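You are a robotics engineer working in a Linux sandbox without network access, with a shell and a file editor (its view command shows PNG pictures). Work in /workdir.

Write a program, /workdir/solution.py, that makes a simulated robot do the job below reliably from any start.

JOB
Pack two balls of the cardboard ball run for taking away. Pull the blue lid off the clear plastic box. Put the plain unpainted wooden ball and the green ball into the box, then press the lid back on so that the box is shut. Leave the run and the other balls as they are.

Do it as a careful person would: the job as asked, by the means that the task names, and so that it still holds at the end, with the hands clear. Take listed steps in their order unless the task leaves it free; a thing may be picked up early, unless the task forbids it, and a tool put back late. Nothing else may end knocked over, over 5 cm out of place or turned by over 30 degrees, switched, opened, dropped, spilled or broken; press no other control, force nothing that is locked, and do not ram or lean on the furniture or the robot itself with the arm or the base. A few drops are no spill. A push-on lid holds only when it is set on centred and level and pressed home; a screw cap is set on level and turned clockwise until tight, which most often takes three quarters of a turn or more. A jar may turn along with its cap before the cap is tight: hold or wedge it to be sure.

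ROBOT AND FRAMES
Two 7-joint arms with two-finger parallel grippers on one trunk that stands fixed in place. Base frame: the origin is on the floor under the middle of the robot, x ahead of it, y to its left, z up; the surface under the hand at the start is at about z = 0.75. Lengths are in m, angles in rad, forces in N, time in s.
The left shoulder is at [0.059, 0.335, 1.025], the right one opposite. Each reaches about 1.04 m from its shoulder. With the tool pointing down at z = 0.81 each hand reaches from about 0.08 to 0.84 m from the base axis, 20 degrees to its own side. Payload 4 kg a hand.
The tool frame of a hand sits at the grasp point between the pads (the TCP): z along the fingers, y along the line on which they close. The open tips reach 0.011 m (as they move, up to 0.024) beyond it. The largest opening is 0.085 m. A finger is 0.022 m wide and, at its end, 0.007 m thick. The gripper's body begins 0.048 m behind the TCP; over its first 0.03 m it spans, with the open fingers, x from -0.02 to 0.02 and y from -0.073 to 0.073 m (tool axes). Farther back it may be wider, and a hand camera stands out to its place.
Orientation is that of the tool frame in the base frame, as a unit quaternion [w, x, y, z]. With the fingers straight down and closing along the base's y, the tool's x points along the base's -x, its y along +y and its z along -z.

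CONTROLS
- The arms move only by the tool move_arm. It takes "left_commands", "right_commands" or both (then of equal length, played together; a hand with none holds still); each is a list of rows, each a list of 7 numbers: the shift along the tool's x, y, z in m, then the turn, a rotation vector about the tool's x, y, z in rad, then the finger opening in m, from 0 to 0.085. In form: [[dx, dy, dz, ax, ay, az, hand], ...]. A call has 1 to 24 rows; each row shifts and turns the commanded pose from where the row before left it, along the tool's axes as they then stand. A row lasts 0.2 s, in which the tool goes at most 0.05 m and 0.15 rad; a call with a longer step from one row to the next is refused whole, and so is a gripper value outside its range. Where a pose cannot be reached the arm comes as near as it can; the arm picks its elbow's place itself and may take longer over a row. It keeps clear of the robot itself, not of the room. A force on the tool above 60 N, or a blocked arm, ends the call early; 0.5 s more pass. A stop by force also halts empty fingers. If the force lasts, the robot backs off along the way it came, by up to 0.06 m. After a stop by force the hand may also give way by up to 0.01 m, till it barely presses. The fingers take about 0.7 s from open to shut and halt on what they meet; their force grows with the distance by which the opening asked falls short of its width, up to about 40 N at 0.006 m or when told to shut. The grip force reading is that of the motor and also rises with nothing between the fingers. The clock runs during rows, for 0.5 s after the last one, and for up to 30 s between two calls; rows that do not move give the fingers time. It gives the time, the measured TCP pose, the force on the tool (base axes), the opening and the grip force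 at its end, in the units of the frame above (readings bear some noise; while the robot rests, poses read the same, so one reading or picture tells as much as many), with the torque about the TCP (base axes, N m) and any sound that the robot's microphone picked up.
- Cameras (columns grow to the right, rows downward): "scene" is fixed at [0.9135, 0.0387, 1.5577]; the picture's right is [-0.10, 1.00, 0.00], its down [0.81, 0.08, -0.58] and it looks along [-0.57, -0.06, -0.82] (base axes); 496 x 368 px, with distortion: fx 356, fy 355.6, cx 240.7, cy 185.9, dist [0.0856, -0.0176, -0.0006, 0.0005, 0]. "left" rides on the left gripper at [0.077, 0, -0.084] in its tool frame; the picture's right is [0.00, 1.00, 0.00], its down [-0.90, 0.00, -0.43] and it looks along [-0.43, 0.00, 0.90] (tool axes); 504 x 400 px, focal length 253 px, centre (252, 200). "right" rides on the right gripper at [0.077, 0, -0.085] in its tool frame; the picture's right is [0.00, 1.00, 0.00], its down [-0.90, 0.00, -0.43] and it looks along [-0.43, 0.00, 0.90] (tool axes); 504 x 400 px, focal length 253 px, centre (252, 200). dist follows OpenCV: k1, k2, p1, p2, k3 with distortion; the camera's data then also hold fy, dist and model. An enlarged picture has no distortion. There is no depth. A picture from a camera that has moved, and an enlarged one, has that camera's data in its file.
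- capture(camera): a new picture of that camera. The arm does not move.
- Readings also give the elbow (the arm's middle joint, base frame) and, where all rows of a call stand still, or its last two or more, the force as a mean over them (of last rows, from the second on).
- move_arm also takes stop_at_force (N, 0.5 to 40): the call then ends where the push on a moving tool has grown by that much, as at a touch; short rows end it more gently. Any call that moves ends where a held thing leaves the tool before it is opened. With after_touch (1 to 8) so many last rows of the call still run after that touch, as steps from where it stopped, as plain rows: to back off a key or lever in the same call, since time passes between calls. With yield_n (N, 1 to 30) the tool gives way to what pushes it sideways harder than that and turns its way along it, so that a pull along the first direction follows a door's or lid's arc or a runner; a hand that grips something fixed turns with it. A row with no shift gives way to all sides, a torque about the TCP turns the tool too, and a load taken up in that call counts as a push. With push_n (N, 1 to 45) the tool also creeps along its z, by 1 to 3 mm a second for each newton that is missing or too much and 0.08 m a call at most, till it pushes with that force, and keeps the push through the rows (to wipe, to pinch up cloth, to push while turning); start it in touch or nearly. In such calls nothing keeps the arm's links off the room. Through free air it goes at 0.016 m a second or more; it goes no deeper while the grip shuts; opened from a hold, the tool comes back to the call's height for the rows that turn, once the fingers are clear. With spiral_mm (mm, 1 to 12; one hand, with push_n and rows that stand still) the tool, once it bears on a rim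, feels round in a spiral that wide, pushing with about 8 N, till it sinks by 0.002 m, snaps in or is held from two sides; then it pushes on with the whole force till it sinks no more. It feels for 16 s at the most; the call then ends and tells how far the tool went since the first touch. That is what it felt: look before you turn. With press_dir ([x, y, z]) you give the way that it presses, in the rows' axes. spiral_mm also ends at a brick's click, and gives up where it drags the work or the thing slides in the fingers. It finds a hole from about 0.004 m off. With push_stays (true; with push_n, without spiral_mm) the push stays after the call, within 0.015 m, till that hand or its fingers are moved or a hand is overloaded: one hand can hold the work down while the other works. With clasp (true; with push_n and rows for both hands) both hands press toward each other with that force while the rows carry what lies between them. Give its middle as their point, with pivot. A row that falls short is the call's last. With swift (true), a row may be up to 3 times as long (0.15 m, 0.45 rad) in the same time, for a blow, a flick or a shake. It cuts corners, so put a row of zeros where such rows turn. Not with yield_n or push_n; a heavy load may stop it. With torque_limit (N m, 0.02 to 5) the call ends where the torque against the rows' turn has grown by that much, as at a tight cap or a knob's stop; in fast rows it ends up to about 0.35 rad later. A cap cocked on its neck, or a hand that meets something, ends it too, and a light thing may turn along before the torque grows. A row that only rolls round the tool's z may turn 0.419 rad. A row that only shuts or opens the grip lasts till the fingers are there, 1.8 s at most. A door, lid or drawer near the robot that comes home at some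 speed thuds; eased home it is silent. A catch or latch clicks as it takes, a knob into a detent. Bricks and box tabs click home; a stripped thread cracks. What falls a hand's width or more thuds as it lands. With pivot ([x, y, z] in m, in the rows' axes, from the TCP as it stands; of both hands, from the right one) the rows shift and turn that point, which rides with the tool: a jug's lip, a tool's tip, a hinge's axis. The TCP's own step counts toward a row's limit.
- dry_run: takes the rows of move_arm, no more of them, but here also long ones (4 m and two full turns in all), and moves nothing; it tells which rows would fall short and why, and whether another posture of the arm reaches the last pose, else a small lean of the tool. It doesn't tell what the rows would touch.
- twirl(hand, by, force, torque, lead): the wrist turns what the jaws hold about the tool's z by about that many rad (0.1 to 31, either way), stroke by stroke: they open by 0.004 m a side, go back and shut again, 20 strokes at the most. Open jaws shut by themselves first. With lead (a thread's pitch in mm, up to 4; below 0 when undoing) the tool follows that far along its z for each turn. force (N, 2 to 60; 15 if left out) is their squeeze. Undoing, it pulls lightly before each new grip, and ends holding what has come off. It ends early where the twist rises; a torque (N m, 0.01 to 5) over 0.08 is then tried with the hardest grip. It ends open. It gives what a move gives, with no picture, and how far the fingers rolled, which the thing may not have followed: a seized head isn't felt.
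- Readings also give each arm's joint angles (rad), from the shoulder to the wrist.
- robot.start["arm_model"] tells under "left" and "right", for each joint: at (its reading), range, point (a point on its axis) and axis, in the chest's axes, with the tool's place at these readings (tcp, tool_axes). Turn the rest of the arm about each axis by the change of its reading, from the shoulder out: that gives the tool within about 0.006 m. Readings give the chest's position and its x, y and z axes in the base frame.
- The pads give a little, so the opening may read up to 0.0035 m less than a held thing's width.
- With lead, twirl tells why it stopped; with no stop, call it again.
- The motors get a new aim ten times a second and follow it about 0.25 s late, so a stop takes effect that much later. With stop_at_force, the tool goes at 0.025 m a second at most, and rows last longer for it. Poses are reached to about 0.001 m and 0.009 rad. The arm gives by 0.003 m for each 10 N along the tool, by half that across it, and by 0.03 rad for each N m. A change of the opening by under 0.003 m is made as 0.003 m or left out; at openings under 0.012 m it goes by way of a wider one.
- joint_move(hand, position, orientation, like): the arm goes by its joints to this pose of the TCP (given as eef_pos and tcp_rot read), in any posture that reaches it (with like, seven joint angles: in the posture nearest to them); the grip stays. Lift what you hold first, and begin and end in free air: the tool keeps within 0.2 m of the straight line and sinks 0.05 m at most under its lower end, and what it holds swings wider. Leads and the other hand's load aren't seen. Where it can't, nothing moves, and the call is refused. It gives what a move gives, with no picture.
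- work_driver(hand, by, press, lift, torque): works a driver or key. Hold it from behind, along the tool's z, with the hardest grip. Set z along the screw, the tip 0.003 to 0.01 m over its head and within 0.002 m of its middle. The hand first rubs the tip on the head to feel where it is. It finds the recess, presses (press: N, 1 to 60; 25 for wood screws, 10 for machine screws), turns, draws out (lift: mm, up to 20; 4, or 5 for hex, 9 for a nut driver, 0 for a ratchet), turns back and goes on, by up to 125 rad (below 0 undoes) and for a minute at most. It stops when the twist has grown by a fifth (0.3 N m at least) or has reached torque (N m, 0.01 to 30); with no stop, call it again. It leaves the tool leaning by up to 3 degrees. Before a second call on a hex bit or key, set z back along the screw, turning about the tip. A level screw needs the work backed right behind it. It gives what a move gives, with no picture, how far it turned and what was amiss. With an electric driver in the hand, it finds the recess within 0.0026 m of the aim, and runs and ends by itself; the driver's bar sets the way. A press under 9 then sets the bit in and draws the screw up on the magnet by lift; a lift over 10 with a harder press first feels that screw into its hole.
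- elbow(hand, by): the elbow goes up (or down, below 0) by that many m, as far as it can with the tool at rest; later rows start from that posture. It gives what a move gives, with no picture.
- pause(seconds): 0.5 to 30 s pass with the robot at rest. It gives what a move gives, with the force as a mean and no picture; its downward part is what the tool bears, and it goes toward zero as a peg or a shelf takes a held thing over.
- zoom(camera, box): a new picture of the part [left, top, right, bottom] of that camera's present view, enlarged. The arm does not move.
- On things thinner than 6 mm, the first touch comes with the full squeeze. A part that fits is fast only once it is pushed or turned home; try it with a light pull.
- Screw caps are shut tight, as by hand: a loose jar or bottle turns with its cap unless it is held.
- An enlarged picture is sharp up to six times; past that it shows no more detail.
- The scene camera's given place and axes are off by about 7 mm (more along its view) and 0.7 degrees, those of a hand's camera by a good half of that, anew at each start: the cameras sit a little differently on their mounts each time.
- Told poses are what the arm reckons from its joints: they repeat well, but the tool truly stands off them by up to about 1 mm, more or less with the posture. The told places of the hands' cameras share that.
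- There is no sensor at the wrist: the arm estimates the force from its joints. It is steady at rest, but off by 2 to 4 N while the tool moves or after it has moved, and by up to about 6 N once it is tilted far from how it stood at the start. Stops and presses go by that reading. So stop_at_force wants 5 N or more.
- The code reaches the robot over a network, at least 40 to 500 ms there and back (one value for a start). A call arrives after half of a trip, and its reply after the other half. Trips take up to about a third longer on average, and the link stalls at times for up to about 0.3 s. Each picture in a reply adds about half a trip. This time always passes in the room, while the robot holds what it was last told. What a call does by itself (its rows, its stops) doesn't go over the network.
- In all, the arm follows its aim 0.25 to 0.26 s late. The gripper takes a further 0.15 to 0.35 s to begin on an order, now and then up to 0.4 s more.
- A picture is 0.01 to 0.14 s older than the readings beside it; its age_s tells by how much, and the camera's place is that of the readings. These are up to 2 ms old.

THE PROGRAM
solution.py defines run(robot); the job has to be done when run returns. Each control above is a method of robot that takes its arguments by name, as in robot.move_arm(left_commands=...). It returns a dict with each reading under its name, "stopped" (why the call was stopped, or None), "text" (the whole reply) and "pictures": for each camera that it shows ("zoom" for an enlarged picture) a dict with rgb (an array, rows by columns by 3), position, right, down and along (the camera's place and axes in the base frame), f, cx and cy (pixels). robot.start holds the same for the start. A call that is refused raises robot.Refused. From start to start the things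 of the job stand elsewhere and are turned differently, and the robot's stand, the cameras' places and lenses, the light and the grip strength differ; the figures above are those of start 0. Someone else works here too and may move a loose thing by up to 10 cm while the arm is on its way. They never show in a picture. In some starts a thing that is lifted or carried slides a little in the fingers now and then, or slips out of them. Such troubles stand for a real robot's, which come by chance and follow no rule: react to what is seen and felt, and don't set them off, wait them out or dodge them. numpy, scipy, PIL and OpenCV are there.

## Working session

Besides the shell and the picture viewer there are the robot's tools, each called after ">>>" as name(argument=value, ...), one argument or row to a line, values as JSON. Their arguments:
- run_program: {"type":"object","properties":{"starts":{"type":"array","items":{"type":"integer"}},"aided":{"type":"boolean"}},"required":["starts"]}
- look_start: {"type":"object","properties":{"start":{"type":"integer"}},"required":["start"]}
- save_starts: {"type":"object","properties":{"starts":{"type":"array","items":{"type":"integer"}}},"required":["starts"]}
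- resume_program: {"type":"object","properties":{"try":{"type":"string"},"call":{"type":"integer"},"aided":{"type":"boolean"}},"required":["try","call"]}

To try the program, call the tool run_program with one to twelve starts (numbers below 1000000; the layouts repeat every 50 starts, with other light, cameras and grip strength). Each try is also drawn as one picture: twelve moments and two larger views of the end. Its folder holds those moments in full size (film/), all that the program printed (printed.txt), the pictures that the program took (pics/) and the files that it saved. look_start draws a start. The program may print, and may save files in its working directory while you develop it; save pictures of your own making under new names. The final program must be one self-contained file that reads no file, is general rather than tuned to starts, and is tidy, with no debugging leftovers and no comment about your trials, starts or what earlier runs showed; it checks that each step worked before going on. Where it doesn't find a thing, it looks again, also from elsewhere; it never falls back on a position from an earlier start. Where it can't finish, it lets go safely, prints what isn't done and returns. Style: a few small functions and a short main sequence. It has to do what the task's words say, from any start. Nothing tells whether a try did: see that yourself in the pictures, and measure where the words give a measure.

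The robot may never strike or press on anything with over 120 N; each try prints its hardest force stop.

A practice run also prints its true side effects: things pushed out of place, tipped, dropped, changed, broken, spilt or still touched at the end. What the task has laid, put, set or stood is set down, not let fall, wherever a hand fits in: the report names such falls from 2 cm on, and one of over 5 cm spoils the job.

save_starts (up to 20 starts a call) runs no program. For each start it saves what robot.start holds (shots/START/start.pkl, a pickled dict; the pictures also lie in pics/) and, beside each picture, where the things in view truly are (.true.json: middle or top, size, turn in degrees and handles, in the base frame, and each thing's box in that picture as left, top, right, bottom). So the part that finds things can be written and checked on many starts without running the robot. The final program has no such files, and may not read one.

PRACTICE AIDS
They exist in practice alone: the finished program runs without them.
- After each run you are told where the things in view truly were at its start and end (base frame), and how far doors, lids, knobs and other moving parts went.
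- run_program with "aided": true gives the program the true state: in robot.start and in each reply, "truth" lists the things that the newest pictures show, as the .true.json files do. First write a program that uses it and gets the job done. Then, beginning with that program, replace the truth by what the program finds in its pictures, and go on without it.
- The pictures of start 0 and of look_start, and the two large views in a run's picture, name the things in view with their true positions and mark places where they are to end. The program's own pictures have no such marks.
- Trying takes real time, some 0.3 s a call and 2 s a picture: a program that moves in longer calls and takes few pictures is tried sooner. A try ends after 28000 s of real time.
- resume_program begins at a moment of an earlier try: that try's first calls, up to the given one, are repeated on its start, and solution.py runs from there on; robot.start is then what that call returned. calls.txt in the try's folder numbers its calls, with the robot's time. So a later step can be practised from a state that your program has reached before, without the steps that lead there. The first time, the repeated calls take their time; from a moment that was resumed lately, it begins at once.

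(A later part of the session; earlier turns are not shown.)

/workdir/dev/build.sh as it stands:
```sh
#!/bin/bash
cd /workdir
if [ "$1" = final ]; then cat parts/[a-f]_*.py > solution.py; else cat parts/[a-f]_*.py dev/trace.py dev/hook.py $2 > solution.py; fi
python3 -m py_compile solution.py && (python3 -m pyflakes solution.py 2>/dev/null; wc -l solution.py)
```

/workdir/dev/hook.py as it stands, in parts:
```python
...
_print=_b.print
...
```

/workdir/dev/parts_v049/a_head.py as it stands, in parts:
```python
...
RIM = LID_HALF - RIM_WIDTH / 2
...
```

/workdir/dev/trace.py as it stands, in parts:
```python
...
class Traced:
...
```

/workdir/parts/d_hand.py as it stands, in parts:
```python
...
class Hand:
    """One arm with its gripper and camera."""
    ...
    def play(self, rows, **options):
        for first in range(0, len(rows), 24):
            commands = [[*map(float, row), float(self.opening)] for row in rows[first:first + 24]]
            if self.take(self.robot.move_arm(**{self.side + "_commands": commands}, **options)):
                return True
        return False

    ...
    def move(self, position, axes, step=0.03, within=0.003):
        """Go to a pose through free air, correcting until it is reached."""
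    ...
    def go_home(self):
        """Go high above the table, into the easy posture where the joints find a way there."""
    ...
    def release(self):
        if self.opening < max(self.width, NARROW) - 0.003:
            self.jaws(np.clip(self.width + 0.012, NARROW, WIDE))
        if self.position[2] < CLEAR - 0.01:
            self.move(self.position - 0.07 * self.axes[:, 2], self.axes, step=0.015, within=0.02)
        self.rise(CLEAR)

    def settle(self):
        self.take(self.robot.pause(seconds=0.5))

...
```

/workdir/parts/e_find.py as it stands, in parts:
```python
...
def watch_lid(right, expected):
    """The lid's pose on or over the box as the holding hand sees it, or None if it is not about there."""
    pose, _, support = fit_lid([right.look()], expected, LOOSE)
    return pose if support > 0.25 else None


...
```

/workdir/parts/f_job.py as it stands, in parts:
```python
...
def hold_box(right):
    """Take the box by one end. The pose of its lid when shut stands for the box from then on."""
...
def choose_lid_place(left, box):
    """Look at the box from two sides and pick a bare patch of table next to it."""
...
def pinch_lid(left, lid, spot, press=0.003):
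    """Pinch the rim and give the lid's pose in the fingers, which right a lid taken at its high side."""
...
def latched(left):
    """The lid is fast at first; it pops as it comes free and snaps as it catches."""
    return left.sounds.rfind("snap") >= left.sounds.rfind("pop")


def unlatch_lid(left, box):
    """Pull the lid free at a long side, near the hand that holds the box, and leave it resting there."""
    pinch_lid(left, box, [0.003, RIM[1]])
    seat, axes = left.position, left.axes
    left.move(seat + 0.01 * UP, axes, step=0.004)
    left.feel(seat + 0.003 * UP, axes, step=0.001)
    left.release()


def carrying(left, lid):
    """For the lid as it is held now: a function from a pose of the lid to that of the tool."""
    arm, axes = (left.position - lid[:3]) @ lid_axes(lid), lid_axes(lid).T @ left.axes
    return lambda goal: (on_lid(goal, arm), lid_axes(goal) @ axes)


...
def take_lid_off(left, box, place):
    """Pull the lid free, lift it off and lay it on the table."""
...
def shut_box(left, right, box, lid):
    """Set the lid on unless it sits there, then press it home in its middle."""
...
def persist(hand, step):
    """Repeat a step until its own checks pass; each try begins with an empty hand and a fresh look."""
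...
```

```bash
cd /workdir; cat dev/e25.py; echo ------; cat dev/e24.py; echo ------; cat dev/e21.py; echo -----; cat dev/hook.py
```

```text
def run(robot):
    robot=Traced(robot)
    left, right = Hand(robot, "left"), Hand(robot, "right")
    left.go_home(); right.go_home()
    box = persist(right, lambda: hold_box(right))
    place = persist(left, lambda: choose_lid_place(left, box()))
    globals()['print']=tprint
    for k in range(4):
        b=box()
        pinch_lid(left, b, [0.003, RIM[1]])
        seat,axes=left.position,left.axes
        out=[]
        for i in range(10):
            left.play([np.array([0,0,-0.0015,0,0,0])])
            r=robot.pause(seconds=0.5); left.take(r)
            out.append('%.1f/%.0f'%((left.position[2]-seat[2])*1000,r['left_ft_force'][2]))
            if not latched(left): break
        left.release()
        l=watch_lid(right,b)
        _print(' '.join(out),'|',np.round((l-b)*1000,1))
        shut_box(left,right,box(),b)
------
def run(robot):
    robot=Traced(robot)
    rng=np.random.default_rng(int(abs(robot.start['left_eef_pos'][0]*1e4+robot.start['right_eef_pos'][1]*1e7)))
    left, right = Hand(robot, "left"), Hand(robot, "right")
    left.go_home(); right.go_home()
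    box = persist(right, lambda: hold_box(right))
    persist(left, lambda: choose_lid_place(left, box()))
    globals()['print']=tprint
    b=box(); g=np.array(robot.truth['green ball']['centre'])
    places=[np.r_[at_height(on_lid(b,[al,ac,0]),LYING_TOP),0,0,b[5]] for al,ac in ((0.18, 0.11), (0.19, 0), (0.04, 0.125), (0.08, -0.125))]
    places=[(i,p) for i,p in enumerate(places) if beside(p,g)>0.02]
    def drop(lid,share):
        b=box()
        lid=take_lid(left,b,lid)
        carry=carrying(left,lid)
        left.ease(*carry(raised(lid)),within=0.005)
        if share<1:
            left.move(*carry(raised(lid)*(1-share)+past_end(b)*share),step=0.025,within=0.006)
        else:
            left.move(*carry(past_end(b)),step=0.025,within=0.006)
            left.ease(*carry(raised(shifted(b,along=0.19*(2-share)))))
        left.release()
    try:
        for k in range(6):
            i,place=places[(k+1)%len(places)]; share=rng.uniform(0.2,1.9)
            tprint('CYCLE place',i,'share',round(share,2))
            lid = persist(left, lambda: take_lid_off(left, box(), place))
            persist(left,lambda: drop(lid,share))
            tprint('DROP')
            if k==2: left.go_home()
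            persist(left, lambda: shut_box(left, right, box(), lid))
        _print('ok')
    except Trouble as t:
        _print('FAILED',t)
------
def run(robot):
    robot=Traced(robot)
    left, right = Hand(robot, "left"), Hand(robot, "right")
    left.go_home(); right.go_home()
    box = persist(right, lambda: hold_box(right))
    place = persist(left, lambda: choose_lid_place(left, box()))
    globals()['print']=tprint
    try:
        for k in range(6):
            tprint('CYCLE off')
            lid = persist(left, lambda: take_lid_off(left, box(), place))
            tprint('CYCLE on')
            persist(left, lambda: shut_box(left, right, box(), lid))
        _print('ok')
    except Trouble as t:
        _print('FAILED',t)
-----

# ---- development hooks
import builtins as _b, sys as _sys
_log=open('trace.txt','w')
_print=_b.print
def tprint(*a): _print(*a,file=_log,flush=True)
def print(*a):
    tprint(*a)
    if a and not str(a[0]).startswith('  '): _print(*a)
np.set_printoptions(suppress=True,precision=4,linewidth=170)
def _spy(name,show):
    f=globals()[name]
    def g(*a,**k):
        r=f(*a,**k); tprint('    '+name,show(r,*a)); return r
    g.__name__=name; globals()[name]=g
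_spy('fit_ball',lambda r,v,c,n:f'{n} {r[0]} {r[1]:.2f}')
_spy('fit_lid',lambda r,*a:f'{r[0]} {r[2]:.2f}'+(f' mount {r[1]}' if len(a)>3 else ''))
_spy('clutter',lambda r,*a:r)
_spy('misalignment',lambda r,p,o:f'{r:.4f} {(p-o)*1000}')
for _n in ('hold_box','choose_lid_place','take_lid_off','pack_ball','set_lid_on','shut_box'): _spy(_n,lambda r,*a:f'DONE {r}')
_run=run
def run(robot): _run(Traced(robot))
_pinch=pinch_lid
def pinch_lid(left,lid,spot,**k):
    try: return _pinch(left,lid,spot,**k)
    except Trouble as t:
        tprint('PINCH miss',np.round(spot,2),np.round(lid[2:5],3),str(t)[13:30]); raise
```

```bash
cd /workdir; python3 - <<'EOF'
p='parts/f_job.py'
s=open(p).read()
old=s[s.index("def unlatch_lid"):s.index("def carrying")]
new='''def unlatch_lid(left, box):
    """Pull at a long side, near the hand that holds the box, only until the lid pops; leave it resting there."""
    pinch_lid(left, box, [0.003, RIM[1]])
    for _ in range(10):
        left.play([np.array([0, 0, -0.0015, 0, 0, 0])])
        left.settle()
        if not latched(left):
            break
    left.release()


'''
s=s.replace(old,new)
open(p,'w').write(s)
EOF
dev/build.sh dev dev/e24.py; cat dev/psum.py; cat dev/sum.py
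```

```text
907 solution.py
import sys,re
for d in sys.argv[1:]:
    print('==',d)
    t=open(d+'/trace.txt').read().splitlines(); want=False; out=[]; last=''
    for l in t:
        if l.startswith('DROP') or 'lost' in l or 'PINCH' in l and 'miss' in l: want=True
        m=re.search(r' l (\[.*?\]) F',l)
        if m and not want: last=m[1]
        if want and 'TRUE lid' in l: out.append('  ->'+l.strip()[8:]+'\n'); want=False
        if l.startswith('CYCLE'): want=False; out.append('|'+l[6:]+' ')
        elif not l.startswith(' '): out.append('\n   '+l[:80]+(' at '+last if 'lost' in l else ''))
    print(''.join(out))
import sys,glob,re,json,numpy as np
for d in sys.argv[1:]:
    t=open(d+'/trace.txt').read().splitlines()
    sc={'w':[],'g':[]}
    for l in t:
        m=re.match(r'\s+fit_ball (\w).* ([\d.]+)$',l)
        if m: sc[m[1]].append(m[2][1:])
    print(d,'W',*sc['w'],'G',*sc['g'])
    for l in t:
        if not l.startswith(' ') or ' J=' in l or 'fell short' in l or 'heard' in l: print('   ',re.sub(r"F=\[.*?\] |\{.*?\}",'',l.strip())[:150])
    mis=[l for l in t if 'misalignment' in l]
    if mis: print('   last',mis[-1].strip()[:100],'| n mis',len(mis))
```

>>> run_program(
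  starts=[65,80,81],
  aided=true,
)

```text
start 65: the program ran to its end; ended at 916 s after 560 calls; force stops 0; side effects: stock box is still touched; picture: runs/052_start65/film.png
truly, at the start (base frame, m): stock box middle [0.5, -0.1, 0.78], turned -90.0 degrees; wooden ball middle [0.774, 0.007, 0.778], turned -90.0 degrees; green ball middle [0.582, -0.061, 0.759], turned 86.0 degrees; lid middle [0.5, -0.1, 0.809], turned -90.0 degrees; space key middle [0.675, 0.304, 0.854], slid to -0.0 (shut 0.0, open 0.002); alt key middle [0.639, 0.356, 0.854], slid to -0.0 (shut 0.0, open 0.002); fn key middle [0.627, 0.373, 0.854], slid to -0.0 (shut 0.0, open 0.002); ctrl key middle [0.615, 0.39, 0.854], slid to -0.0 (shut 0.0, open 0.002); left arrow key middle [0.711, 0.253, 0.854], slid to -0.0 (shut 0.0, open 0.002); up arrow key middle [0.723, 0.236, 0.854], slid to -0.0 (shut 0.0, open 0.002); C key middle [0.673, 0.346, 0.854], slid to -0.0 (shut 0.0, open 0.002); V key middle [0.683, 0.333, 0.854], slid to -0.0 (shut 0.0, open 0.002); X key middle [0.663, 0.36, 0.854], slid to -0.0 (shut 0.0, open 0.002); B key middle [0.692, 0.319, 0.854], slid to -0.0 (shut 0.0, open 0.002); Z key middle [0.654, 0.374, 0.854], slid to -0.0 (shut 0.0, open 0.002); N key middle [0.702, 0.306, 0.854], slid to -0.0 (shut 0.0, open 0.002)
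truly, at the end (base frame, m): stock box middle [0.501, -0.099, 0.78], turned -90.0 degrees; wooden ball middle [0.774, 0.007, 0.778], turned -90.0 degrees; green ball middle [0.582, -0.061, 0.759], turned 86.0 degrees; lid middle [0.501, -0.099, 0.809], turned -90.0 degrees; craft stick middle [0.545, -0.5, 0.751], turned -78.0 degrees; cardboard ball run middle [0.857, -0.219, 0.855], turned -90.0 degrees; right arrow key middle [0.746, 0.202, 0.854], slid to -0.0 (shut 0.0, open 0.002); down arrow key middle [0.735, 0.219, 0.854], slid to -0.0 (shut 0.0, open 0.002); carrying handle middle [0.677, 0.242, 0.793], turned to 0.0 degrees (shut 0.0, open 90.0); up arrow key middle [0.723, 0.236, 0.854], slid to -0.0 (shut 0.0, open 0.002); left arrow key middle [0.711, 0.253, 0.854], slid to -0.0 (shut 0.0, open 0.002); right shift key middle [0.758, 0.225, 0.854], slid to -0.0 (shut 0.0, open 0.002); slash key middle [0.74, 0.251, 0.854], slid to -0.0 (shut 0.0, open 0.002); full stop key middle [0.73, 0.265, 0.854], slid to -0.0 (shut 0.0, open 0.002); enter key middle [0.779, 0.235, 0.854], slid to -0.0 (shut 0.0, open 0.002); comma key middle [0.721, 0.278, 0.854], slid to -0.0 (shut 0.0, open 0.002)
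truly, parts that move: space key slides from 0 (shut) to 2 (open) mm: -0 at the start, -0 to -0 on the way, -0 at the end; alt key slides from 0 (shut) to 2 (open) mm: -0 at the start, -0 to -0 on the way, -0 at the end; fn key slides from 0 (shut) to 2 (open) mm: -0 at the start, -0 to -0 on the way, -0 at the end; ctrl key slides from 0 (shut) to 2 (open) mm: -0 at the start, -0 to -0 on the way, -0 at the end; left arrow key slides from 0 (shut) to 2 (open) mm: -0 at the start, -0 to -0 on the way, -0 at the end; up arrow key slides from 0 (shut) to 2 (open) mm: -0 at the start, -0 to -0 on the way, -0 at the end; C key slides from 0 (shut) to 2 (open) mm: -0 at the start, -0 to -0 on the way, -0 at the end; V key slides from 0 (shut) to 2 (open) mm: -0 at the start, -0 to -0 on the way, -0 at the end
ok

start 80: the program ran to its end; ended at 1107 s after 709 calls; force stops 0; side effects: stock box is still touched; picture: runs/052_start80/film.png
truly, at the start (base frame, m): stock box middle [0.45, -0.1, 0.78], turned -90.0 degrees; wooden ball middle [0.724, 0.007, 0.778], turned -90.0 degrees; green ball middle [0.637, -0.01, 0.759], turned -23.0 degrees; lid middle [0.45, -0.1, 0.809], turned -90.0 degrees; left arrow key middle [0.661, 0.253, 0.854], slid to -0.0 (shut 0.0, open 0.002); space key middle [0.625, 0.304, 0.854], slid to -0.0 (shut 0.0, open 0.002); up arrow key middle [0.673, 0.236, 0.854], slid to -0.0 (shut 0.0, open 0.002); down arrow key middle [0.685, 0.219, 0.854], slid to -0.0 (shut 0.0, open 0.002); right arrow key middle [0.696, 0.202, 0.854], slid to -0.0 (shut 0.0, open 0.002); alt key middle [0.589, 0.356, 0.854], slid to -0.0 (shut 0.0, open 0.002); M key middle [0.661, 0.292, 0.854], slid to -0.0 (shut 0.0, open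 0.002); comma key middle [0.671, 0.278, 0.854], slid to -0.0 (shut 0.0, open 0.002); N key middle [0.652, 0.306, 0.854], slid to -0.0 (shut 0.0, open 0.002); full stop key middle [0.68, 0.265, 0.854], slid to -0.0 (shut 0.0, open 0.002); B key middle [0.642, 0.319, 0.854], slid to -0.0 (shut 0.0, open 0.002); slash key middle [0.69, 0.251, 0.854], slid to -0.0 (shut 0.0, open 0.002)
truly, at the end (base frame, m): stock box middle [0.451, -0.098, 0.78], turned -90.0 degrees; wooden ball middle [0.724, 0.007, 0.778], turned -90.0 degrees; green ball middle [0.637, -0.01, 0.759], turned -23.0 degrees; lid middle [0.451, -0.098, 0.809], turned -90.0 degrees; craft stick middle [0.495, -0.5, 0.751], turned -78.0 degrees; cardboard ball run middle [0.807, -0.219, 0.855], turned -90.0 degrees; right arrow key middle [0.696, 0.202, 0.854], slid to -0.0 (shut 0.0, open 0.002); down arrow key middle [0.685, 0.219, 0.854], slid to -0.0 (shut 0.0, open 0.002); carrying handle middle [0.627, 0.242, 0.793], turned to 0.0 degrees (shut 0.0, open 90.0); up arrow key middle [0.673, 0.236, 0.854], slid to -0.0 (shut 0.0, open 0.002); left arrow key middle [0.661, 0.253, 0.854], slid to -0.0 (shut 0.0, open 0.002); right shift key middle [0.708, 0.225, 0.854], slid to -0.0 (shut 0.0, open 0.002); slash key middle [0.69, 0.251, 0.854], slid to -0.0 (shut 0.0, open 0.002); full stop key middle [0.68, 0.265, 0.854], slid to -0.0 (shut 0.0, open 0.002); enter key middle [0.729, 0.235, 0.854], slid to -0.0 (shut 0.0, open 0.002); comma key middle [0.671, 0.278, 0.854], slid to -0.0 (shut 0.0, open 0.002)
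truly, parts that move: left arrow key slides from 0 (shut) to 2 (open) mm: -0 at the start, -0 to -0 on the way, -0 at the end; space key slides from 0 (shut) to 2 (open) mm: -0 at the start, -0 to -0 on the way, -0 at the end; up arrow key slides from 0 (shut) to 2 (open) mm: -0 at the start, -0 to -0 on the way, -0 at the end; down arrow key slides from 0 (shut) to 2 (open) mm: -0 at the start, -0 to -0 on the way, -0 at the end; right arrow key slides from 0 (shut) to 2 (open) mm: -0 at the start, -0 to -0 on the way, -0 at the end; alt key slides from 0 (shut) to 2 (open) mm: -0 at the start, -0 to -0 on the way, -0 at the end; M key slides from 0 (shut) to 2 (open) mm: -0 at the start, -0 to -0 on the way, -0 at the end; comma key slides from 0 (shut) to 2 (open) mm: -0 at the start, -0 to -0 on the way, -0 at the end
ok

start 81: the program ran to its end; ended at 1209 s after 690 calls; force stops 0; side effects: stock box is still touched; picture: runs/052_start81/film.png
truly, at the start (base frame, m): stock box middle [0.45, -0.1, 0.78], turned -90.0 degrees; wooden ball middle [0.724, 0.007, 0.778], turned -90.0 degrees; green ball middle [0.481, 0.117, 0.759], turned 159.0 degrees; lid middle [0.45, -0.1, 0.809], turned -90.0 degrees; space key middle [0.625, 0.304, 0.854], slid to -0.0 (shut 0.0, open 0.002); alt key middle [0.589, 0.356, 0.854], slid to -0.0 (shut 0.0, open 0.002); left arrow key middle [0.661, 0.253, 0.854], slid to -0.0 (shut 0.0, open 0.002); fn key middle [0.577, 0.373, 0.854], slid to -0.0 (shut 0.0, open 0.002); cardboard ball run middle [0.807, -0.219, 0.855], turned -90.0 degrees; up arrow key middle [0.673, 0.236, 0.854], slid to -0.0 (shut 0.0, open 0.002); ctrl key middle [0.565, 0.39, 0.854], slid to -0.0 (shut 0.0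, open 0.002); B key middle [0.642, 0.319, 0.854], slid to -0.0 (shut 0.0, open 0.002); N key middle [0.652, 0.306, 0.854], slid to -0.0 (shut 0.0, open 0.002); down arrow key middle [0.685, 0.219, 0.854], slid to -0.0 (shut 0.0, open 0.002); M key middle [0.661, 0.292, 0.854], slid to -0.0 (shut 0.0, open 0.002); X key middle [0.613, 0.36, 0.854], slid to -0.0 (shut 0.0, open 0.002)
truly, at the end (base frame, m): stock box middle [0.451, -0.1, 0.78], turned -90.0 degrees; wooden ball middle [0.724, 0.007, 0.778], turned -90.0 degrees; green ball middle [0.528, 0.243, 0.759], turned 148.0 degrees; lid middle [0.451, -0.1, 0.809], turned -90.0 degrees; cardboard ball run middle [0.807, -0.219, 0.855], turned -90.0 degrees; right arrow key middle [0.696, 0.202, 0.854], slid to -0.0 (shut 0.0, open 0.002); down arrow key middle [0.685, 0.219, 0.854], slid to -0.0 (shut 0.0, open 0.002); carrying handle middle [0.627, 0.242, 0.793], turned to 0.0 degrees (shut 0.0, open 90.0); up arrow key middle [0.673, 0.236, 0.854], slid to -0.0 (shut 0.0, open 0.002); left arrow key middle [0.661, 0.253, 0.854], slid to -0.0 (shut 0.0, open 0.002); right shift key middle [0.708, 0.225, 0.854], slid to -0.0 (shut 0.0, open 0.002); slash key middle [0.69, 0.251, 0.854], slid to -0.0 (shut 0.0, open 0.002); full stop key middle [0.68, 0.265, 0.854], slid to -0.0 (shut 0.0, open 0.002); enter key middle [0.729, 0.235, 0.854], slid to -0.0 (shut 0.0, open 0.002); comma key middle [0.671, 0.278, 0.854], slid to -0.0 (shut 0.0, open 0.002); space key middle [0.625, 0.304, 0.854], slid to -0.0 (shut 0.0, open 0.002)
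truly, parts that move: space key slides from 0 (shut) to 2 (open) mm: -0 at the start, -0 to -0 on the way, -0 at the end; alt key slides from 0 (shut) to 2 (open) mm: -0 at the start, -0 to -0 on the way, -0 at the end; left arrow key slides from 0 (shut) to 2 (open) mm: -0 at the start, -0 to -0 on the way, -0 at the end; fn key slides from 0 (shut) to 2 (open) mm: -0 at the start, -0 to -0 on the way, -0 at the end; up arrow key slides from 0 (shut) to 2 (open) mm: -0 at the start, -0 to -0 on the way, -0 at the end; ctrl key slides from 0 (shut) to 2 (open) mm: -0 at the start, -0 to -0 on the way, -0 at the end; B key slides from 0 (shut) to 2 (open) mm: -0 at the start, -0 to -0 on the way, -0 at the end; N key slides from 0 (shut) to 2 (open) mm: -0 at the start, -0 to -0 on the way, -0 at the end
ok
```

```bash
cd /workdir; python3 dev/psum.py runs/052_*; for d in runs/052_*; do grep -c "snap" $d/trace.txt; done; cat dev/trace.py
```

```text
== runs/052_start65
|place 1 share 0.29 
   DROP  -> [0.499, 0.102, 0.768] -90.0 0
|place 2 share 0.59 
   DROP  -> [0.43, 0.011, 0.768] -110.0 0

   Try 1: the left hand lost what it held. at [0.4562, 0.0867, 0.8657]  -> [0.42, 0.003, 0.768] -112.0 0
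|place 0 share 0.95 
   DROP  -> [0.494, 0.103, 0.768] -87.0 0
|place 1 share 0.89 
   DROP  -> [0.503, -0.091, 0.837] -89.0 0
|place 2 share 1.43 
   DROP  -> [0.493, 0.007, 0.8] -91.0 22
|place 0 share 1.89 
   DROP  -> [0.5, -0.079, 0.814] -90.0 5

== runs/052_start80
|place 1 share 0.9 
   DROP  -> [0.449, 0.104, 0.768] -90.0 0
|place 2 share 0.49 
   DROP  -> [0.382, -0.014, 0.788] -109.0 40

   Try 1: something is in the left hand's way.
   Try 2: the left hand lost what it held. at [0.4988, 0.1402, 0.8756]  -> [0.488, 0.069, 0.768] -102.0 0

   Try 3: the left hand lost what it held. at [0.5044, 0.1457, 0.8173]  -> [0.488, 0.067, 0.768] -102.0 0
|place 0 share 1.14 
   DROP  -> [0.444, 0.082, 0.768] -83.0 0
|place 1 share 0.79 
   DROP  -> [0.45, 0.106, 0.768] -89.0 0
|place 2 share 1.67 
   Try 1: the left hand lost what it held. at [0.4499, -0.0212, 0.875]  -> [0.451, -0.1, 0.814] -89.0 4

   PINCH miss [0.08 0.  ] [ 0.822 -0.064 -0.035]  did not get hold  -> [0.451, -0.098, 0.811] -90.0 0

   Try 1: the left hand lost what it held. at [0.3233, 0.0191, 0.847]  -> [0.325, -0.086, 0.768] -90.0 0

   Try 2: the left hand lost what it held. at [0.324, -0.0072, 0.8748]  -> [0.324, -0.088, 0.768] -89.0 0

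   DROP  -> [0.451, -0.018, 0.809] -90.0 11
|place 0 share 0.67 
   DROP  -> [0.413, 0.095, 0.768] -90.0 0

== runs/052_start81
|place 2 share 1.65 
   Try 1: the left hand lost what it held. at [0.4503, 0.0219, 0.8763]  -> [0.452, -0.075, 0.818] -90.0 9

   DROP  -> [0.45, 0.01, 0.798] -90.0 21

   Try 1: the left hand lost what it held. at [0.4501, 0.0942, 0.8766]  -> [0.441, 0.009, 0.799] -92.0 21
|place 3 share 1.29 
   Try 1: the left hand lost what it held. at [0.4736, 0.1504, 0.8744]  -> [0.497, 0.024, 0.799] -87.0 21

   DROP  -> [0.434, 0.042, 0.795] -83.0 19
|place 0 share 1.47 
   Try 1: the lid is still fast.
   Try 2: the left hand lost what it held. at [0.4512, 0.0342, 0.8757]  -> [0.451, -0.065, 0.813] -90.0 6

   DROP  -> [0.441, 0.006, 0.799] -88.0 22
|place 2 share 1.89 
   DROP  -> [0.447, -0.077, 0.817] -92.0 9

   PINCH miss [0.08 0.  ] [ 0.825 -0.121  0.106]  did not get hold  -> [0.451, -0.074, 0.814] -89.0 5
|place 3 share 1.81 
   DROP  -> [0.456, -0.062, 0.816] -87.0 10
|place 0 share 1.3 
   DROP  -> [0.451, 0.029, 0.796] -90.0 20

6
6
7
# ---- development tracing
import json as _json, os as _os
class Traced:
    def __init__(s, robot):
        s._r = robot; s.start = robot.start; s.Refused = robot.Refused; s.truth = {}; s.n = 0
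        s._note(robot.start)
    def _note(s, r):
        for t in r.get('truth') or []:
            if t['name'] in ('stock box', 'lid', 'green ball', 'wooden ball'):
                old = s.truth.get(t['name'])
                if old is None or np.abs(np.subtract(old['centre'], t['centre'])).max() > 0.0015 or old['tilt'] != t['tilt'] and 'ball' not in t['name']:
                    print('      TRUE', t['name'], t['centre'], t['yaw'], t['tilt'])
                s.truth[t['name']] = t
    def __getattr__(s, name):
        f = getattr(s._r, name)
        def call(**kw):
            r = f(**kw); s.n += 1
            if name in ('move_arm', 'joint_move'):
                h = 'left' if 'left_commands' in kw or kw.get('hand') == 'left' else 'right'
                opt = {k: v for k, v in kw.items() if not k.endswith('commands')}
                extra = [l for l in r['text'].splitlines() if not l.startswith(('left', 'right', 'chest', 'time_s', 'stopped in'))]
                print(f"  #{s.n} t={r['time_s']:.1f} {h[0]} {np.round(r[h+'_eef_pos'],4).tolist()} F={np.round(r[h+'_ft_force']).astype(int).tolist()} w={r[h+'_grip_width']:.4f} {opt or ''} {(r['stopped'] or '')[11:90]} {extra or ''}"+(f" J={np.round(r[h+'_joint angles'],2).tolist()}" if name=='joint_move' or np.abs(np.array(r[h+'_joint angles'])[[0,2,4,6]]).max()>2.95 else ''))
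            if name in ('capture', 'zoom'):
                s._note(r)
                for k, p in r['pictures'].items():
                    print(f"  #{s.n} PIC {kw['camera']} {k}")
                    _os.makedirs('data', exist_ok=True)
                    np.savez_compressed(f'data/{s.n:03d}_{kw["camera"]}_{k}.npz', truth=_json.dumps([t for t in r.get('truth') or [] if 'key' not in t['name']]), **{a: b for a, b in p.items() if b is not None})
            return r
        return call
```

```bash
cd /workdir; grep -n "still fast" runs/052_start81/trace.txt; n=$(grep -n "still fast" runs/052_start81/trace.txt | head -1 | cut -d: -f1); sed -n "$((n-32)),$((n+25))p" runs/052_start81/trace.txt | cut -c1-190; grep -n "TRUE green" runs/052_start81/trace.txt
```

```text
387:Try 1: the lid is still fast.
  #261 PIC right right
    fit_lid [ 0.4513 -0.0989  0.8171 -0.004  -0.0003  1.5682] 0.74
    misalignment 0.0004 [-0.3248  0.3423 -0.2315 -0.4927 -0.0927 -5.1978]
    shut_box DONE None
CYCLE place 0 share 1.47
  #263 t=463.4 l [0.4085, -0.0965, 0.8995] F=[-1, -1, 0] w=0.0280   
  #264 t=466.4 l [0.4083, -0.0965, 0.8488] F=[-2, -2, 1] w=0.0280 {'stop_at_force': 10}  
  #265 t=468.1 l [0.4086, -0.0966, 0.8367] F=[-2, -1, 4] w=0.0280 {'stop_at_force': 6}  
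  #266 t=469.5 l [0.4083, -0.0971, 0.8376] F=[-2, -2, 4] w=0.0119   
  #267 t=470.5 l [0.4081, -0.0967, 0.8376] F=[-2, 0, 4] w=0.0119   
  #269 t=472.7 l [0.4079, -0.0966, 0.8376] F=[-2, -2, 2] w=0.0119   
  #271 t=474.9 l [0.408, -0.0968, 0.838] F=[0, -2, -1] w=0.0119   
  #273 t=477.1 l [0.408, -0.0967, 0.8387] F=[-1, -2, -3] w=0.0119   
  #275 t=479.5 l [0.4082, -0.0968, 0.8427] F=[-1, -2, 0] w=0.0119   ['heard: pop']
  #277 t=482.1 l [0.4082, -0.0965, 0.8418] F=[-1, -1, 0] w=0.0280   
  #278 t=483.8 l [0.4083, -0.0967, 0.9122] F=[-1, 0, 0] w=0.0280   
  #279 t=487.4 l [0.4765, -0.0794, 0.947] F=[-2, 0, 0] w=0.0851   
      TRUE lid [0.45, -0.1, 0.811] -90.0 0
  #281 PIC left left
    fit_lid [ 0.45   -0.0987  0.8185 -0.0206  0.0237  1.5609] 0.93
    fit_lid [ 0.45   -0.0987  0.8185 -0.0207  0.0237  1.5609] 0.93
    fit_lid [ 0.45   -0.0987  0.8185 -0.0195  0.0229  1.5612] 0.93
    fit_lid [ 0.45   -0.0987  0.8185 -0.0222  0.0243  1.5606] 0.93
    fit_lid [ 0.4504 -0.0995  0.819  -0.      0.      1.5675] 0.93
    misalignment 0.0010 [-1.0096 -0.2731  1.6295  3.4642  0.1807 -5.1338]
  #282 t=491.1 l [0.4508, -0.0208, 0.9006] F=[0, -1, 0] w=0.0283   
  #283 t=493.8 l [0.4505, -0.021, 0.8494] F=[-1, -1, 0] w=0.0283 {'stop_at_force': 10}  
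  #284 t=494.8 l [0.4507, -0.0196, 0.8522] F=[-1, -1, 0] w=0.0283   
  #285 t=495.7 l [0.4504, -0.0215, 0.8504] F=[-1, -1, 0] w=0.0283   
  #286 t=496.7 l [0.4506, -0.0205, 0.8517] F=[-1, -1, -1] w=0.0283   
  #287 t=498.4 l [0.4507, -0.0202, 0.8385] F=[-2, -1, 1] w=0.0283 {'stop_at_force': 6}  
  #288 t=499.8 l [0.4507, -0.0199, 0.839] F=[-1, 1, 1] w=0.0119   ['heard: snap']
Try 1: the lid is still fast.
  #289 t=501.1 l [0.4507, -0.02, 0.8389] F=[-1, 0, 0] w=0.0119 {'stop_at_force': 6} row 3 (left hand): the force on the tool changed by as much as was asked; the c 
  #290 t=502.5 l [0.4507, -0.02, 0.8389] F=[-1, -2, 0] w=0.0280   
  #291 t=504.3 l [0.4504, -0.0206, 0.9095] F=[-1, 0, 0] w=0.0280   
  #293 t=509.1 l [0.4085, -0.0968, 0.8982] F=[-1, 0, 0] w=0.0280   
  #294 t=511.9 l [0.4094, -0.0968, 0.85] F=[-1, -3, 0] w=0.0280 {'stop_at_force': 10}  
  #295 t=512.8 l [0.4081, -0.0965, 0.8485] F=[-1, -2, -1] w=0.0280   
  #296 t=514.8 l [0.4085, -0.0969, 0.8381] F=[-2, -1, 1] w=0.0280 {'stop_at_force': 6} row 5 (left hand): the force on the tool changed by as much as was asked; the c 
  #297 t=516.2 l [0.4083, -0.0972, 0.8387] F=[-2, 0, 2] w=0.0119   
  #298 t=517.1 l [0.4083, -0.0969, 0.8388] F=[-2, 2, 3] w=0.0119   
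  #300 t=519.4 l [0.4084, -0.0967, 0.8398] F=[0, -1, -3] w=0.0119   
  #302 t=521.6 l [0.4084, -0.0967, 0.8427] F=[0, -1, -1] w=0.0119   ['heard: pop']
  #304 t=524.2 l [0.4083, -0.0967, 0.8423] F=[0, -1, -1] w=0.0280   
  #305 t=526.0 l [0.4076, -0.0965, 0.9129] F=[-1, 0, -1] w=0.0280   
  #306 t=529.5 l [0.4773, -0.0801, 0.9479] F=[-1, -1, 0] w=0.0851   
  #308 PIC left left
    fit_lid [ 0.4501 -0.099   0.8186 -0.0177  0.023   1.5617] 0.93
    fit_lid [ 0.4501 -0.099   0.8186 -0.0177  0.0229  1.5617] 0.93
    fit_lid [ 0.4501 -0.0991  0.8186 -0.0164  0.0221  1.562 ] 0.92
    fit_lid [ 0.4501 -0.099   0.8186 -0.0185  0.0229  1.5617] 0.93
    fit_lid [ 0.4504 -0.0998  0.819  -0.      0.      1.5681] 0.92
    misalignment 0.0012 [-1.1781 -0.0407  1.6719  3.4642  0.1807 -1.7046]
  #309 t=533.2 l [0.4502, -0.0204, 0.8993] F=[0, -1, 0] w=0.0280   
  #310 t=536.0 l [0.4507, -0.0218, 0.8514] F=[-1, -1, 0] w=0.0280 {'stop_at_force': 10}  
  #311 t=537.7 l [0.451, -0.0207, 0.8389] F=[-2, -1, 0] w=0.0280 {'stop_at_force': 6}  
  #312 t=539.1 l [0.451, -0.0207, 0.839] F=[-1, -1, 1] w=0.0119   
3:      TRUE green ball [0.481, 0.117, 0.759] 159.0 0
294:      TRUE green ball [0.528, 0.243, 0.759] 148.0 129
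```

```bash
cd /workdir; cat > dev/e26.py <<'EOF'
def run(robot):
    robot=Traced(robot)
    left, right = Hand(robot, "left"), Hand(robot, "right")
    left.go_home(); right.go_home()
    box = persist(right, lambda: hold_box(right))
    place = persist(left, lambda: choose_lid_place(left, box()))
    globals()['print']=tprint
    p0,a0=right.position,right.axes
    for d in ([0,0.014,0.005],[0.004,0.008,0.003],[0,0.003,0.0],[0.0,0.0,0.008]):
        right.move(p0+d,a0,step=0.003,within=0.002)
        b=box()
        l=watch_lid(right,b)
        r=robot.pause(seconds=0.5)
        _print(d,np.round((right.position-p0)*1000,1),np.round((l-b)*1000,1),r['right_ft_force'])
        lid = persist(left, lambda: take_lid_off(left, box(), place))
        persist(left, lambda: shut_box(left, right, box(), lid))
    _print('ok')
EOF
dev/build.sh dev dev/e26.py
```

```text
890 solution.py
```

>>> run_program(
  starts=[65,12],
  aided=true,
)

```text
start 65: the program ran to its end; ended at 557 s after 354 calls; force stops 0; side effects: stock box is still touched; picture: runs/053_start65/film.png
truly, at the start (base frame, m): stock box middle [0.5, -0.1, 0.78], turned -90.0 degrees; wooden ball middle [0.774, 0.007, 0.778], turned -90.0 degrees; green ball middle [0.582, -0.061, 0.759], turned 86.0 degrees; lid middle [0.5, -0.1, 0.809], turned -90.0 degrees; space key middle [0.675, 0.304, 0.854], slid to -0.0 (shut 0.0, open 0.002); alt key middle [0.639, 0.356, 0.854], slid to -0.0 (shut 0.0, open 0.002); fn key middle [0.627, 0.373, 0.854], slid to -0.0 (shut 0.0, open 0.002); ctrl key middle [0.615, 0.39, 0.854], slid to -0.0 (shut 0.0, open 0.002); left arrow key middle [0.711, 0.253, 0.854], slid to -0.0 (shut 0.0, open 0.002); up arrow key middle [0.723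, 0.236, 0.854], slid to -0.0 (shut 0.0, open 0.002); C key middle [0.673, 0.346, 0.854], slid to -0.0 (shut 0.0, open 0.002); V key middle [0.683, 0.333, 0.854], slid to -0.0 (shut 0.0, open 0.002); X key middle [0.663, 0.36, 0.854], slid to -0.0 (shut 0.0, open 0.002); B key middle [0.692, 0.319, 0.854], slid to -0.0 (shut 0.0, open 0.002); Z key middle [0.654, 0.374, 0.854], slid to -0.0 (shut 0.0, open 0.002); N key middle [0.702, 0.306, 0.854], slid to -0.0 (shut 0.0, open 0.002)
truly, at the end (base frame, m): stock box middle [0.501, -0.099, 0.781], turned -90.0 degrees; wooden ball middle [0.774, 0.007, 0.778], turned -90.0 degrees; green ball middle [0.582, -0.061, 0.759], turned 86.0 degrees; lid middle [0.501, -0.099, 0.81], turned -90.0 degrees; craft stick middle [0.545, -0.5, 0.751], turned -78.0 degrees; cardboard ball run middle [0.857, -0.219, 0.855], turned -90.0 degrees; right arrow key middle [0.746, 0.202, 0.854], slid to -0.0 (shut 0.0, open 0.002); down arrow key middle [0.735, 0.219, 0.854], slid to -0.0 (shut 0.0, open 0.002); carrying handle middle [0.677, 0.242, 0.793], turned to 0.0 degrees (shut 0.0, open 90.0); up arrow key middle [0.723, 0.236, 0.854], slid to -0.0 (shut 0.0, open 0.002); left arrow key middle [0.711, 0.253, 0.854], slid to -0.0 (shut 0.0, open 0.002); right shift key middle [0.758, 0.225, 0.854], slid to -0.0 (shut 0.0, open 0.002); slash key middle [0.74, 0.251, 0.854], slid to -0.0 (shut 0.0, open 0.002); full stop key middle [0.73, 0.265, 0.854], slid to -0.0 (shut 0.0, open 0.002); enter key middle [0.779, 0.235, 0.854], slid to -0.0 (shut 0.0, open 0.002); comma key middle [0.721, 0.278, 0.854], slid to -0.0 (shut 0.0, open 0.002)
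truly, parts that move: space key slides from 0 (shut) to 2 (open) mm: -0 at the start, -0 to -0 on the way, -0 at the end; alt key slides from 0 (shut) to 2 (open) mm: -0 at the start, -0 to -0 on the way, -0 at the end; fn key slides from 0 (shut) to 2 (open) mm: -0 at the start, -0 to -0 on the way, -0 at the end; ctrl key slides from 0 (shut) to 2 (open) mm: -0 at the start, -0 to -0 on the way, -0 at the end; left arrow key slides from 0 (shut) to 2 (open) mm: -0 at the start, -0 to -0 on the way, -0 at the end; up arrow key slides from 0 (shut) to 2 (open) mm: -0 at the start, -0 to -0 on the way, -0 at the end; C key slides from 0 (shut) to 2 (open) mm: -0 at the start, -0 to -0 on the way, -0 at the end; V key slides from 0 (shut) to 2 (open) mm: -0 at the start, -0 to -0 on the way, -0 at the end
[0, 0.014, 0.005] [-0.3  0.2  0.1] [ 0.2 -0.2  0.2 -0.1 -2.9  0.6] [1.8, 2.8, -3.2]
[0.004, 0.008, 0.003] [ 0.1 -0.2  0.1] [ 0.3 -0.3  0.1  0.1  2.3  3.7] [2.3, 2.2, -2.7]
[0, 0.003, 0.0] [ 0.3  0.4 -0.1] [-0.1 -0.   0.1 -0.3  1.4  0.6] [1.5, 1.2, -2.0]
[0.0, 0.0, 0.008] [0.1 0.5 0.5] [-0.3  0.1  0.8  2.   0.6 -0.6] [1.1, 2.4, -2.0]
ok

start 12: the program ran to its end; ended at 574 s after 363 calls; force stops 0; side effects: stock box is still touched; picture: runs/053_start12/film.png
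truly, at the start (base frame, m): stock box middle [0.45, -0.1, 0.78], turned -90.0 degrees; wooden ball middle [0.724, 0.007, 0.778], turned -90.0 degrees; green ball middle [0.532, -0.034, 0.759], turned -113.0 degrees; left arrow key middle [0.661, 0.253, 0.854], slid to -0.0 (shut 0.0, open 0.002); up arrow key middle [0.673, 0.236, 0.854], slid to -0.0 (shut 0.0, open 0.002); down arrow key middle [0.685, 0.219, 0.854], slid to -0.0 (shut 0.0, open 0.002); right arrow key middle [0.696, 0.202, 0.854], slid to -0.0 (shut 0.0, open 0.002); space key middle [0.625, 0.304, 0.854], slid to -0.0 (shut 0.0, open 0.002); full stop key middle [0.68, 0.265, 0.854], slid to -0.0 (shut 0.0, open 0.002); slash key middle [0.69, 0.251, 0.854], slid to -0.0 (shut 0.0, open 0.002); comma key middle [0.671, 0.278, 0.854], slid to -0.0 (shut 0.0, open 0.002); right shift key middle [0.708, 0.225, 0.854], slid to -0.0 (shut 0.0, open 0.002); M key middle [0.661, 0.292, 0.854], slid to -0.0 (shut 0.0, open 0.002); N key middle [0.652, 0.306, 0.854], slid to -0.0 (shut 0.0, open 0.002); B key middle [0.642, 0.319, 0.854], slid to -0.0 (shut 0.0, open 0.002); carrying handle middle [0.627, 0.242, 0.793], turned to 0.0 degrees (shut 0.0, open 90.0)
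truly, at the end (base frame, m): stock box middle [0.452, -0.099, 0.781], turned -90.0 degrees; wooden ball middle [0.724, 0.007, 0.778], turned -90.0 degrees; green ball middle [0.532, -0.034, 0.759], turned -113.0 degrees; lid middle [0.452, -0.099, 0.81], turned -90.0 degrees; craft stick middle [0.495, -0.5, 0.751], turned -78.0 degrees; cardboard ball run middle [0.807, -0.219, 0.855], turned -90.0 degrees; right arrow key middle [0.696, 0.202, 0.854], slid to -0.0 (shut 0.0, open 0.002); down arrow key middle [0.685, 0.219, 0.854], slid to -0.0 (shut 0.0, open 0.002); carrying handle middle [0.627, 0.242, 0.793], turned to 0.0 degrees (shut 0.0, open 90.0); up arrow key middle [0.673, 0.236, 0.854], slid to -0.0 (shut 0.0, open 0.002); left arrow key middle [0.661, 0.253, 0.854], slid to -0.0 (shut 0.0, open 0.002); right shift key middle [0.708, 0.225, 0.854], slid to -0.0 (shut 0.0, open 0.002); slash key middle [0.69, 0.251, 0.854], slid to -0.0 (shut 0.0, open 0.002); full stop key middle [0.68, 0.265, 0.854], slid to -0.0 (shut 0.0, open 0.002); enter key middle [0.729, 0.235, 0.854], slid to -0.0 (shut 0.0, open 0.002); comma key middle [0.671, 0.278, 0.854], slid to -0.0 (shut 0.0, open 0.002)
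truly, parts that move: left arrow key slides from 0 (shut) to 2 (open) mm: -0 at the start, -0 to -0 on the way, -0 at the end; up arrow key slides from 0 (shut) to 2 (open) mm: -0 at the start, -0 to -0 on the way, -0 at the end; down arrow key slides from 0 (shut) to 2 (open) mm: -0 at the start, -0 to -0 on the way, -0 at the end; right arrow key slides from 0 (shut) to 2 (open) mm: -0 at the start, -0 to -0 on the way, -0 at the end; space key slides from 0 (shut) to 2 (open) mm: -0 at the start, -0 to -0 on the way, -0 at the end; full stop key slides from 0 (shut) to 2 (open) mm: -0 at the start, -0 to -0 on the way, -0 at the end; slash key slides from 0 (shut) to 2 (open) mm: -0 at the start, -0 to -0 on the way, -0 at the end; comma key slides from 0 (shut) to 2 (open) mm: -0 at the start, -0 to -0 on the way, -0 at the end
[0, 0.014, 0.005] [1.  0.3 0. ] [-0.4 -0.3  0.5  2.1 -5.3  0.7] [-1.3, 2.1, -3.7]
[0.004, 0.008, 0.003] [-0.1  1.   0.7] [ 0.1  0.1  0.7 -3.8  8.2  6.3] [-2.1, 1.7, -4.1]
[0, 0.003, 0.0] [ 0.7 -0.3  0.2] [ 0.1 -0.1  0.5 -3.8  3.   1. ] [-1.7, 1.3, -3.4]
[0.0, 0.0, 0.008] [0.5 0.3 0.2] [ 0.  -0.2  1.2 -5.  -5.1 -0.5] [-3.2, 1.0, -4.6]
ok
```

```bash
cd /workdir; cat parts/b_lid.py parts/c_ball.py; dev/build.sh final; awk 'length>118' solution.py
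```

```text
# ---------------------------------------------------------------- seeing the lid

def lid_shape():
    """Points on the lid's skirt and bevel, whose hull is its outline from any side."""
    levels = [(0.0, -LID_HEIGHT)] + [(LID_BEVEL * (1 - np.cos(a)), LID_BEVEL * (np.sin(a) - 1))
                                     for a in np.linspace(0, np.pi / 2, 4)]
    points = []
    for inset, z in levels:
        for k, signs in enumerate([(1, 1), (-1, 1), (-1, -1), (1, -1)]):
            for a in np.linspace(k, k + 1, 7) * np.pi / 2:
                arc = (LID_CORNER - inset) * np.array([np.cos(a), np.sin(a)])
                points.append([*((LID_HALF - LID_CORNER) * signs + arc), z])
    return np.array(points)


LID_SHAPE = lid_shape()
OUTLINE_SAMPLES = 160


def lid_edges(view, pose, reach):
    """Points of the lid's outline, the blue edge found within reach (px) of each, and its normal."""
    pixels = view.project(on_lid(pose, LID_SHAPE))
    hull = cv2.convexHull(pixels.astype(np.float32), returnPoints=False)[:, 0]
    sides = pixels[np.roll(hull, -1)] - pixels[hull]
    lengths = np.linalg.norm(sides, axis=1) + 1e-9
    ends = np.cumsum(lengths)
    along = np.linspace(0, ends[-1], OUTLINE_SAMPLES, endpoint=False)
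    k = np.searchsorted(ends, along, side="right")
    share = (1 - (ends[k] - along) / lengths[k])[:, None]
    points = LID_SHAPE[hull[k]] * (1 - share) + LID_SHAPE[np.roll(hull, -1)[k]] * share
    normals = sides[k][:, ::-1] * [1, -1] / lengths[k][:, None]
    guess = view.project(on_lid(pose, points))

    steps = np.arange(-reach - 4, reach + 4.1, 0.5)
    blue = sample(view.rgb[..., 2] - view.rgb[..., 0], guess[:, None] + normals[:, None] * steps[:, None])
    slope = -gaussian_filter1d(np.nan_to_num(blue), 2, axis=1, order=1)
    i, j = np.arange(len(guess)), np.argmax(slope[:, 8:-8], axis=1) + 8
    before, peak, after = slope[i, j - 1], slope[i, j], slope[i, j + 1]
    offset = steps[j] + 0.25 * np.clip((after - before) / (2 * peak - before - after + 1e-9), -2, 2)
    flap = (np.abs(points[:, 1]) < 0.033) & (np.abs(points[:, 0]) > 0.08) & (points[:, 2] < -0.008)
    inside, outside = blue[i, j - 8], blue[i, j + 8]
    good = (inside > 5) & (outside < np.minimum(5, inside - 20)) & (peak > 3) & ~flap
    return points[good], (guess + normals * offset[:, None])[good], normals[good]


def fit_lid(views, pose, freedom, mount_freedom=1e-7):
    """Fit the lid's outline to the views, with a shared camera mount error if that is left free.

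    The freedoms are the expected sizes of the corrections. Gives the pose, the mount
    error and the share of the outline that the worst view bears out.
    """
    spread = np.r_[freedom, np.broadcast_to(mount_freedom, 6)]
    start, x = np.r_[pose, np.zeros(6)], np.zeros(12)

    def misses(x, edges):
        state = start + x * spread
        return [((view.remounted(state[6:]).project(on_lid(state[:6], points)) - found) * normals).sum(1)
                for view, (points, found, normals) in zip(views, edges)]

    for reach in (24, 12, 6, 3):
        state = start + x * spread
        edges = [lid_edges(view.remounted(state[6:]), state[:6], reach) for view in views]
        x = least_squares(lambda x: np.concatenate(misses(x, edges) + [x]), x,
                          loss="soft_l1", f_scale=0.7, max_nfev=20).x
    state = start + x * spread
    support = min(np.sum(np.abs(miss) < 1.5) for miss in misses(x, edges)) / OUTLINE_SAMPLES
    return state[:6], state[6:], support


LYING = np.array([0.02, 0.02, 1e-7, 1e-7, 1e-7, 0.2])
LEVEL = np.array([0.01, 0.01, 0.01, 1e-7, 1e-7, 0.1])
LOOSE = np.array([0.01, 0.01, 0.01, 0.1, 0.1, 0.1])
MOUNT = np.array([0.003, 0.003, 0.006, 0.002, 0.002, 0.001])


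def spot_lid(view, top, heading, roll=0.0):
    """Rough pose of the lid, given its height and roll, with the yaw nearest the heading; or None."""
    red, green, blue = np.moveaxis(view.rgb, -1, 0)
    mask = ((blue > 1.25 * red + 8) & (blue > green + 8)).astype(np.uint8)
    mask = cv2.morphologyEx(mask, cv2.MORPH_CLOSE, np.ones((5, 5), np.uint8))
    contours, _ = cv2.findContours(mask, cv2.RETR_EXTERNAL, cv2.CHAIN_APPROX_SIMPLE)
    for contour in sorted(contours, key=cv2.contourArea, reverse=True)[:4]:
        outline = view.on_plane(contour[:, 0], top - 0.006)[:, :2]
        centre, size, angle = cv2.minAreaRect(outline.astype(np.float32))
        if 0.13 < max(size) < 0.22 and (0.04 if roll else 0.07) < min(size) < 0.135:
            yaw = np.radians(angle) + (np.pi / 2 if size[1] > size[0] else 0)
            return np.array([*centre, top, roll, 0, heading + wrap(yaw - heading, np.pi)])
    return None


def could_rest(pose):
    """Whether a lid could be borne by the table or the box in that pose."""
    return LYING_TOP - 0.012 < pose[2] < SHUT_TOP + 0.03 and np.abs(pose[3:5]).max() < 1


def see_lid(view, heading):
    """The lid's pose, whether it lies on the box or on the table or leans between them; or None."""
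    leaning = (SHUT_TOP + LYING_TOP) / 2
    guesses = (spot_lid(view, top, heading, roll)
               for top, roll in ((SHUT_TOP, 0), (LYING_TOP, 0), (leaning, 0.7), (leaning, -0.7)))
    fits = [fit_lid([view], guess, LOOSE) for guess in guesses if guess is not None]
    fits = [fit for fit in fits if could_rest(fit[0])]
    pose, _, support = max(fits, key=lambda fit: fit[2], default=(None, None, 0))
    if support < 0.4:
        return None
    if np.abs(pose[3:5]).max() < 0.06:
        pose = fit_lid([view], pose * [1, 1, 1, 0, 0, 1], LEVEL)[0]
    return pose


# ---------------------------------------------------------------- seeing the balls and the bare table

def is_wooden(red, green, blue):
    return (green > 0.68 * red) & (green < 1.02 * red) & (blue > 0.5 * green) & (blue < 0.9 * green) & (red > 45)


def is_green(red, green, blue):
    return (green > 1.15 * red + 3) & (green > 1.15 * blue + 3)


def is_table(red, green, blue):
    return (red > 1.6 * blue + 5) & (red > green) | (green > 215) & (red > blue + 10)


BALL_COLOURS = {"wooden ball": is_wooden, "green ball": is_green}


def pick(image, pixels):
    """Values of a three-channel image at rows of fractional pixels, channel first."""
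    parts = np.array_split(pixels.astype(np.float32), len(pixels) // 30000 + 1)
    return np.moveaxis(np.concatenate([cv2.remap(image, part, None, cv2.INTER_LINEAR) for part in parts]), -1, 0)


def clutter(views, points):
    """Share of a grid of points on the table that none of the views shows bare."""
    return np.mean(~np.any([is_table(*pick(view.rgb, view.project(points))) for view in views], axis=0))


def circles(view, centres, scale, count):
    """Pixels round each ball's middle, at that share of its outline's radius."""
    rays = centres - view.position
    first = np.cross(view.axes[:, 1], rays)
    second = np.cross(rays, first)
    first, second = (v[:, None] / np.linalg.norm(v, axis=1)[:, None, None] for v in (first, second))
    angles = np.linspace(0, 2 * np.pi, count, endpoint=False)[:, None]
    return view.project(centres[:, None] + scale * BALL * (np.cos(angles) * first + np.sin(angles) * second))


def ball_scores(view, centres, name, blur, count):
    """From 0 to 1 for each centre: is there a ball's outline round it, filled with that ball's colour?"""
    red, green, blue = np.moveaxis(cv2.GaussianBlur(np.log(view.rgb + 15), (0, 0), blur), -1, 0)
    tints = np.float32(blur) * np.dstack([green, 3 * (green - red), 1.5 * (blue - green)])
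    outline = circles(view, centres, 1.0, count)
    down, right = (pick(slope, outline) for slope in np.gradient(tints, axis=(0, 1)))
    tangent = np.moveaxis(np.roll(outline, 1, axis=1) - np.roll(outline, -1, axis=1), -1, 0)
    u, v = tangent / np.linalg.norm(tangent, axis=0)
    across, along = np.linalg.norm(right * v - down * u, axis=0), np.linalg.norm(right * u + down * v, axis=0)
    edges = np.maximum(across - 1.5 * along, 0)
    inside = np.concatenate([circles(view, centres, scale, 8) for scale in (0.35, 0.7)], axis=1)
    filled = BALL_COLOURS[name](*pick(view.rgb, inside)).mean(axis=1)
    return (edges / (edges + 0.02)).mean(axis=1) * np.minimum(filled / 0.7, 1)


def spot_balls(view, name):
    """Rough places, best first, of round things of that ball's size and colour."""
    rows, columns = np.nonzero(BALL_COLOURS[name](*cv2.split(cv2.blur(view.rgb, (5, 5)))))
    centres = view.on_plane(np.column_stack([columns, rows]), TABLE + 2 * BALL)
    centres = centres[np.linalg.norm(centres - view.position, axis=1) < view.f * BALL / 4]
    if not len(centres):
        return []
    scores, found = ball_scores(view, centres, name, 1.0, 20), []
    while len(found) < 3 and scores.max() > 0.55:
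        found.append(centres[scores.argmax()])
        scores[np.linalg.norm(centres - found[-1], axis=1) < 2 * BALL] = 0
    return found


def fit_ball(view, centre, name):
    """The ball's middle from its outline in an enlarged view, and how well it shows there."""
    for step, count in ((0.0005, 15), (0.00015, 5), (0.00005, 5)):
        grid = np.mgrid[-count:count + 1, -count:count + 1, -5:6].reshape(3, -1).T
        ray = centre - view.position
        farther = 1 + grid[:, 2:] * step / BALL / 2
        centres = view.position + (ray + step * grid[:, :2] @ view.axes.T[:2]) * farther
        scores = ball_scores(view, centres, name, max(1.5, 0.7 * step * view.f / np.linalg.norm(ray)), 48)
        centre = centres[scores.argmax()]
    return centre, scores.max()


816 solution.py
```

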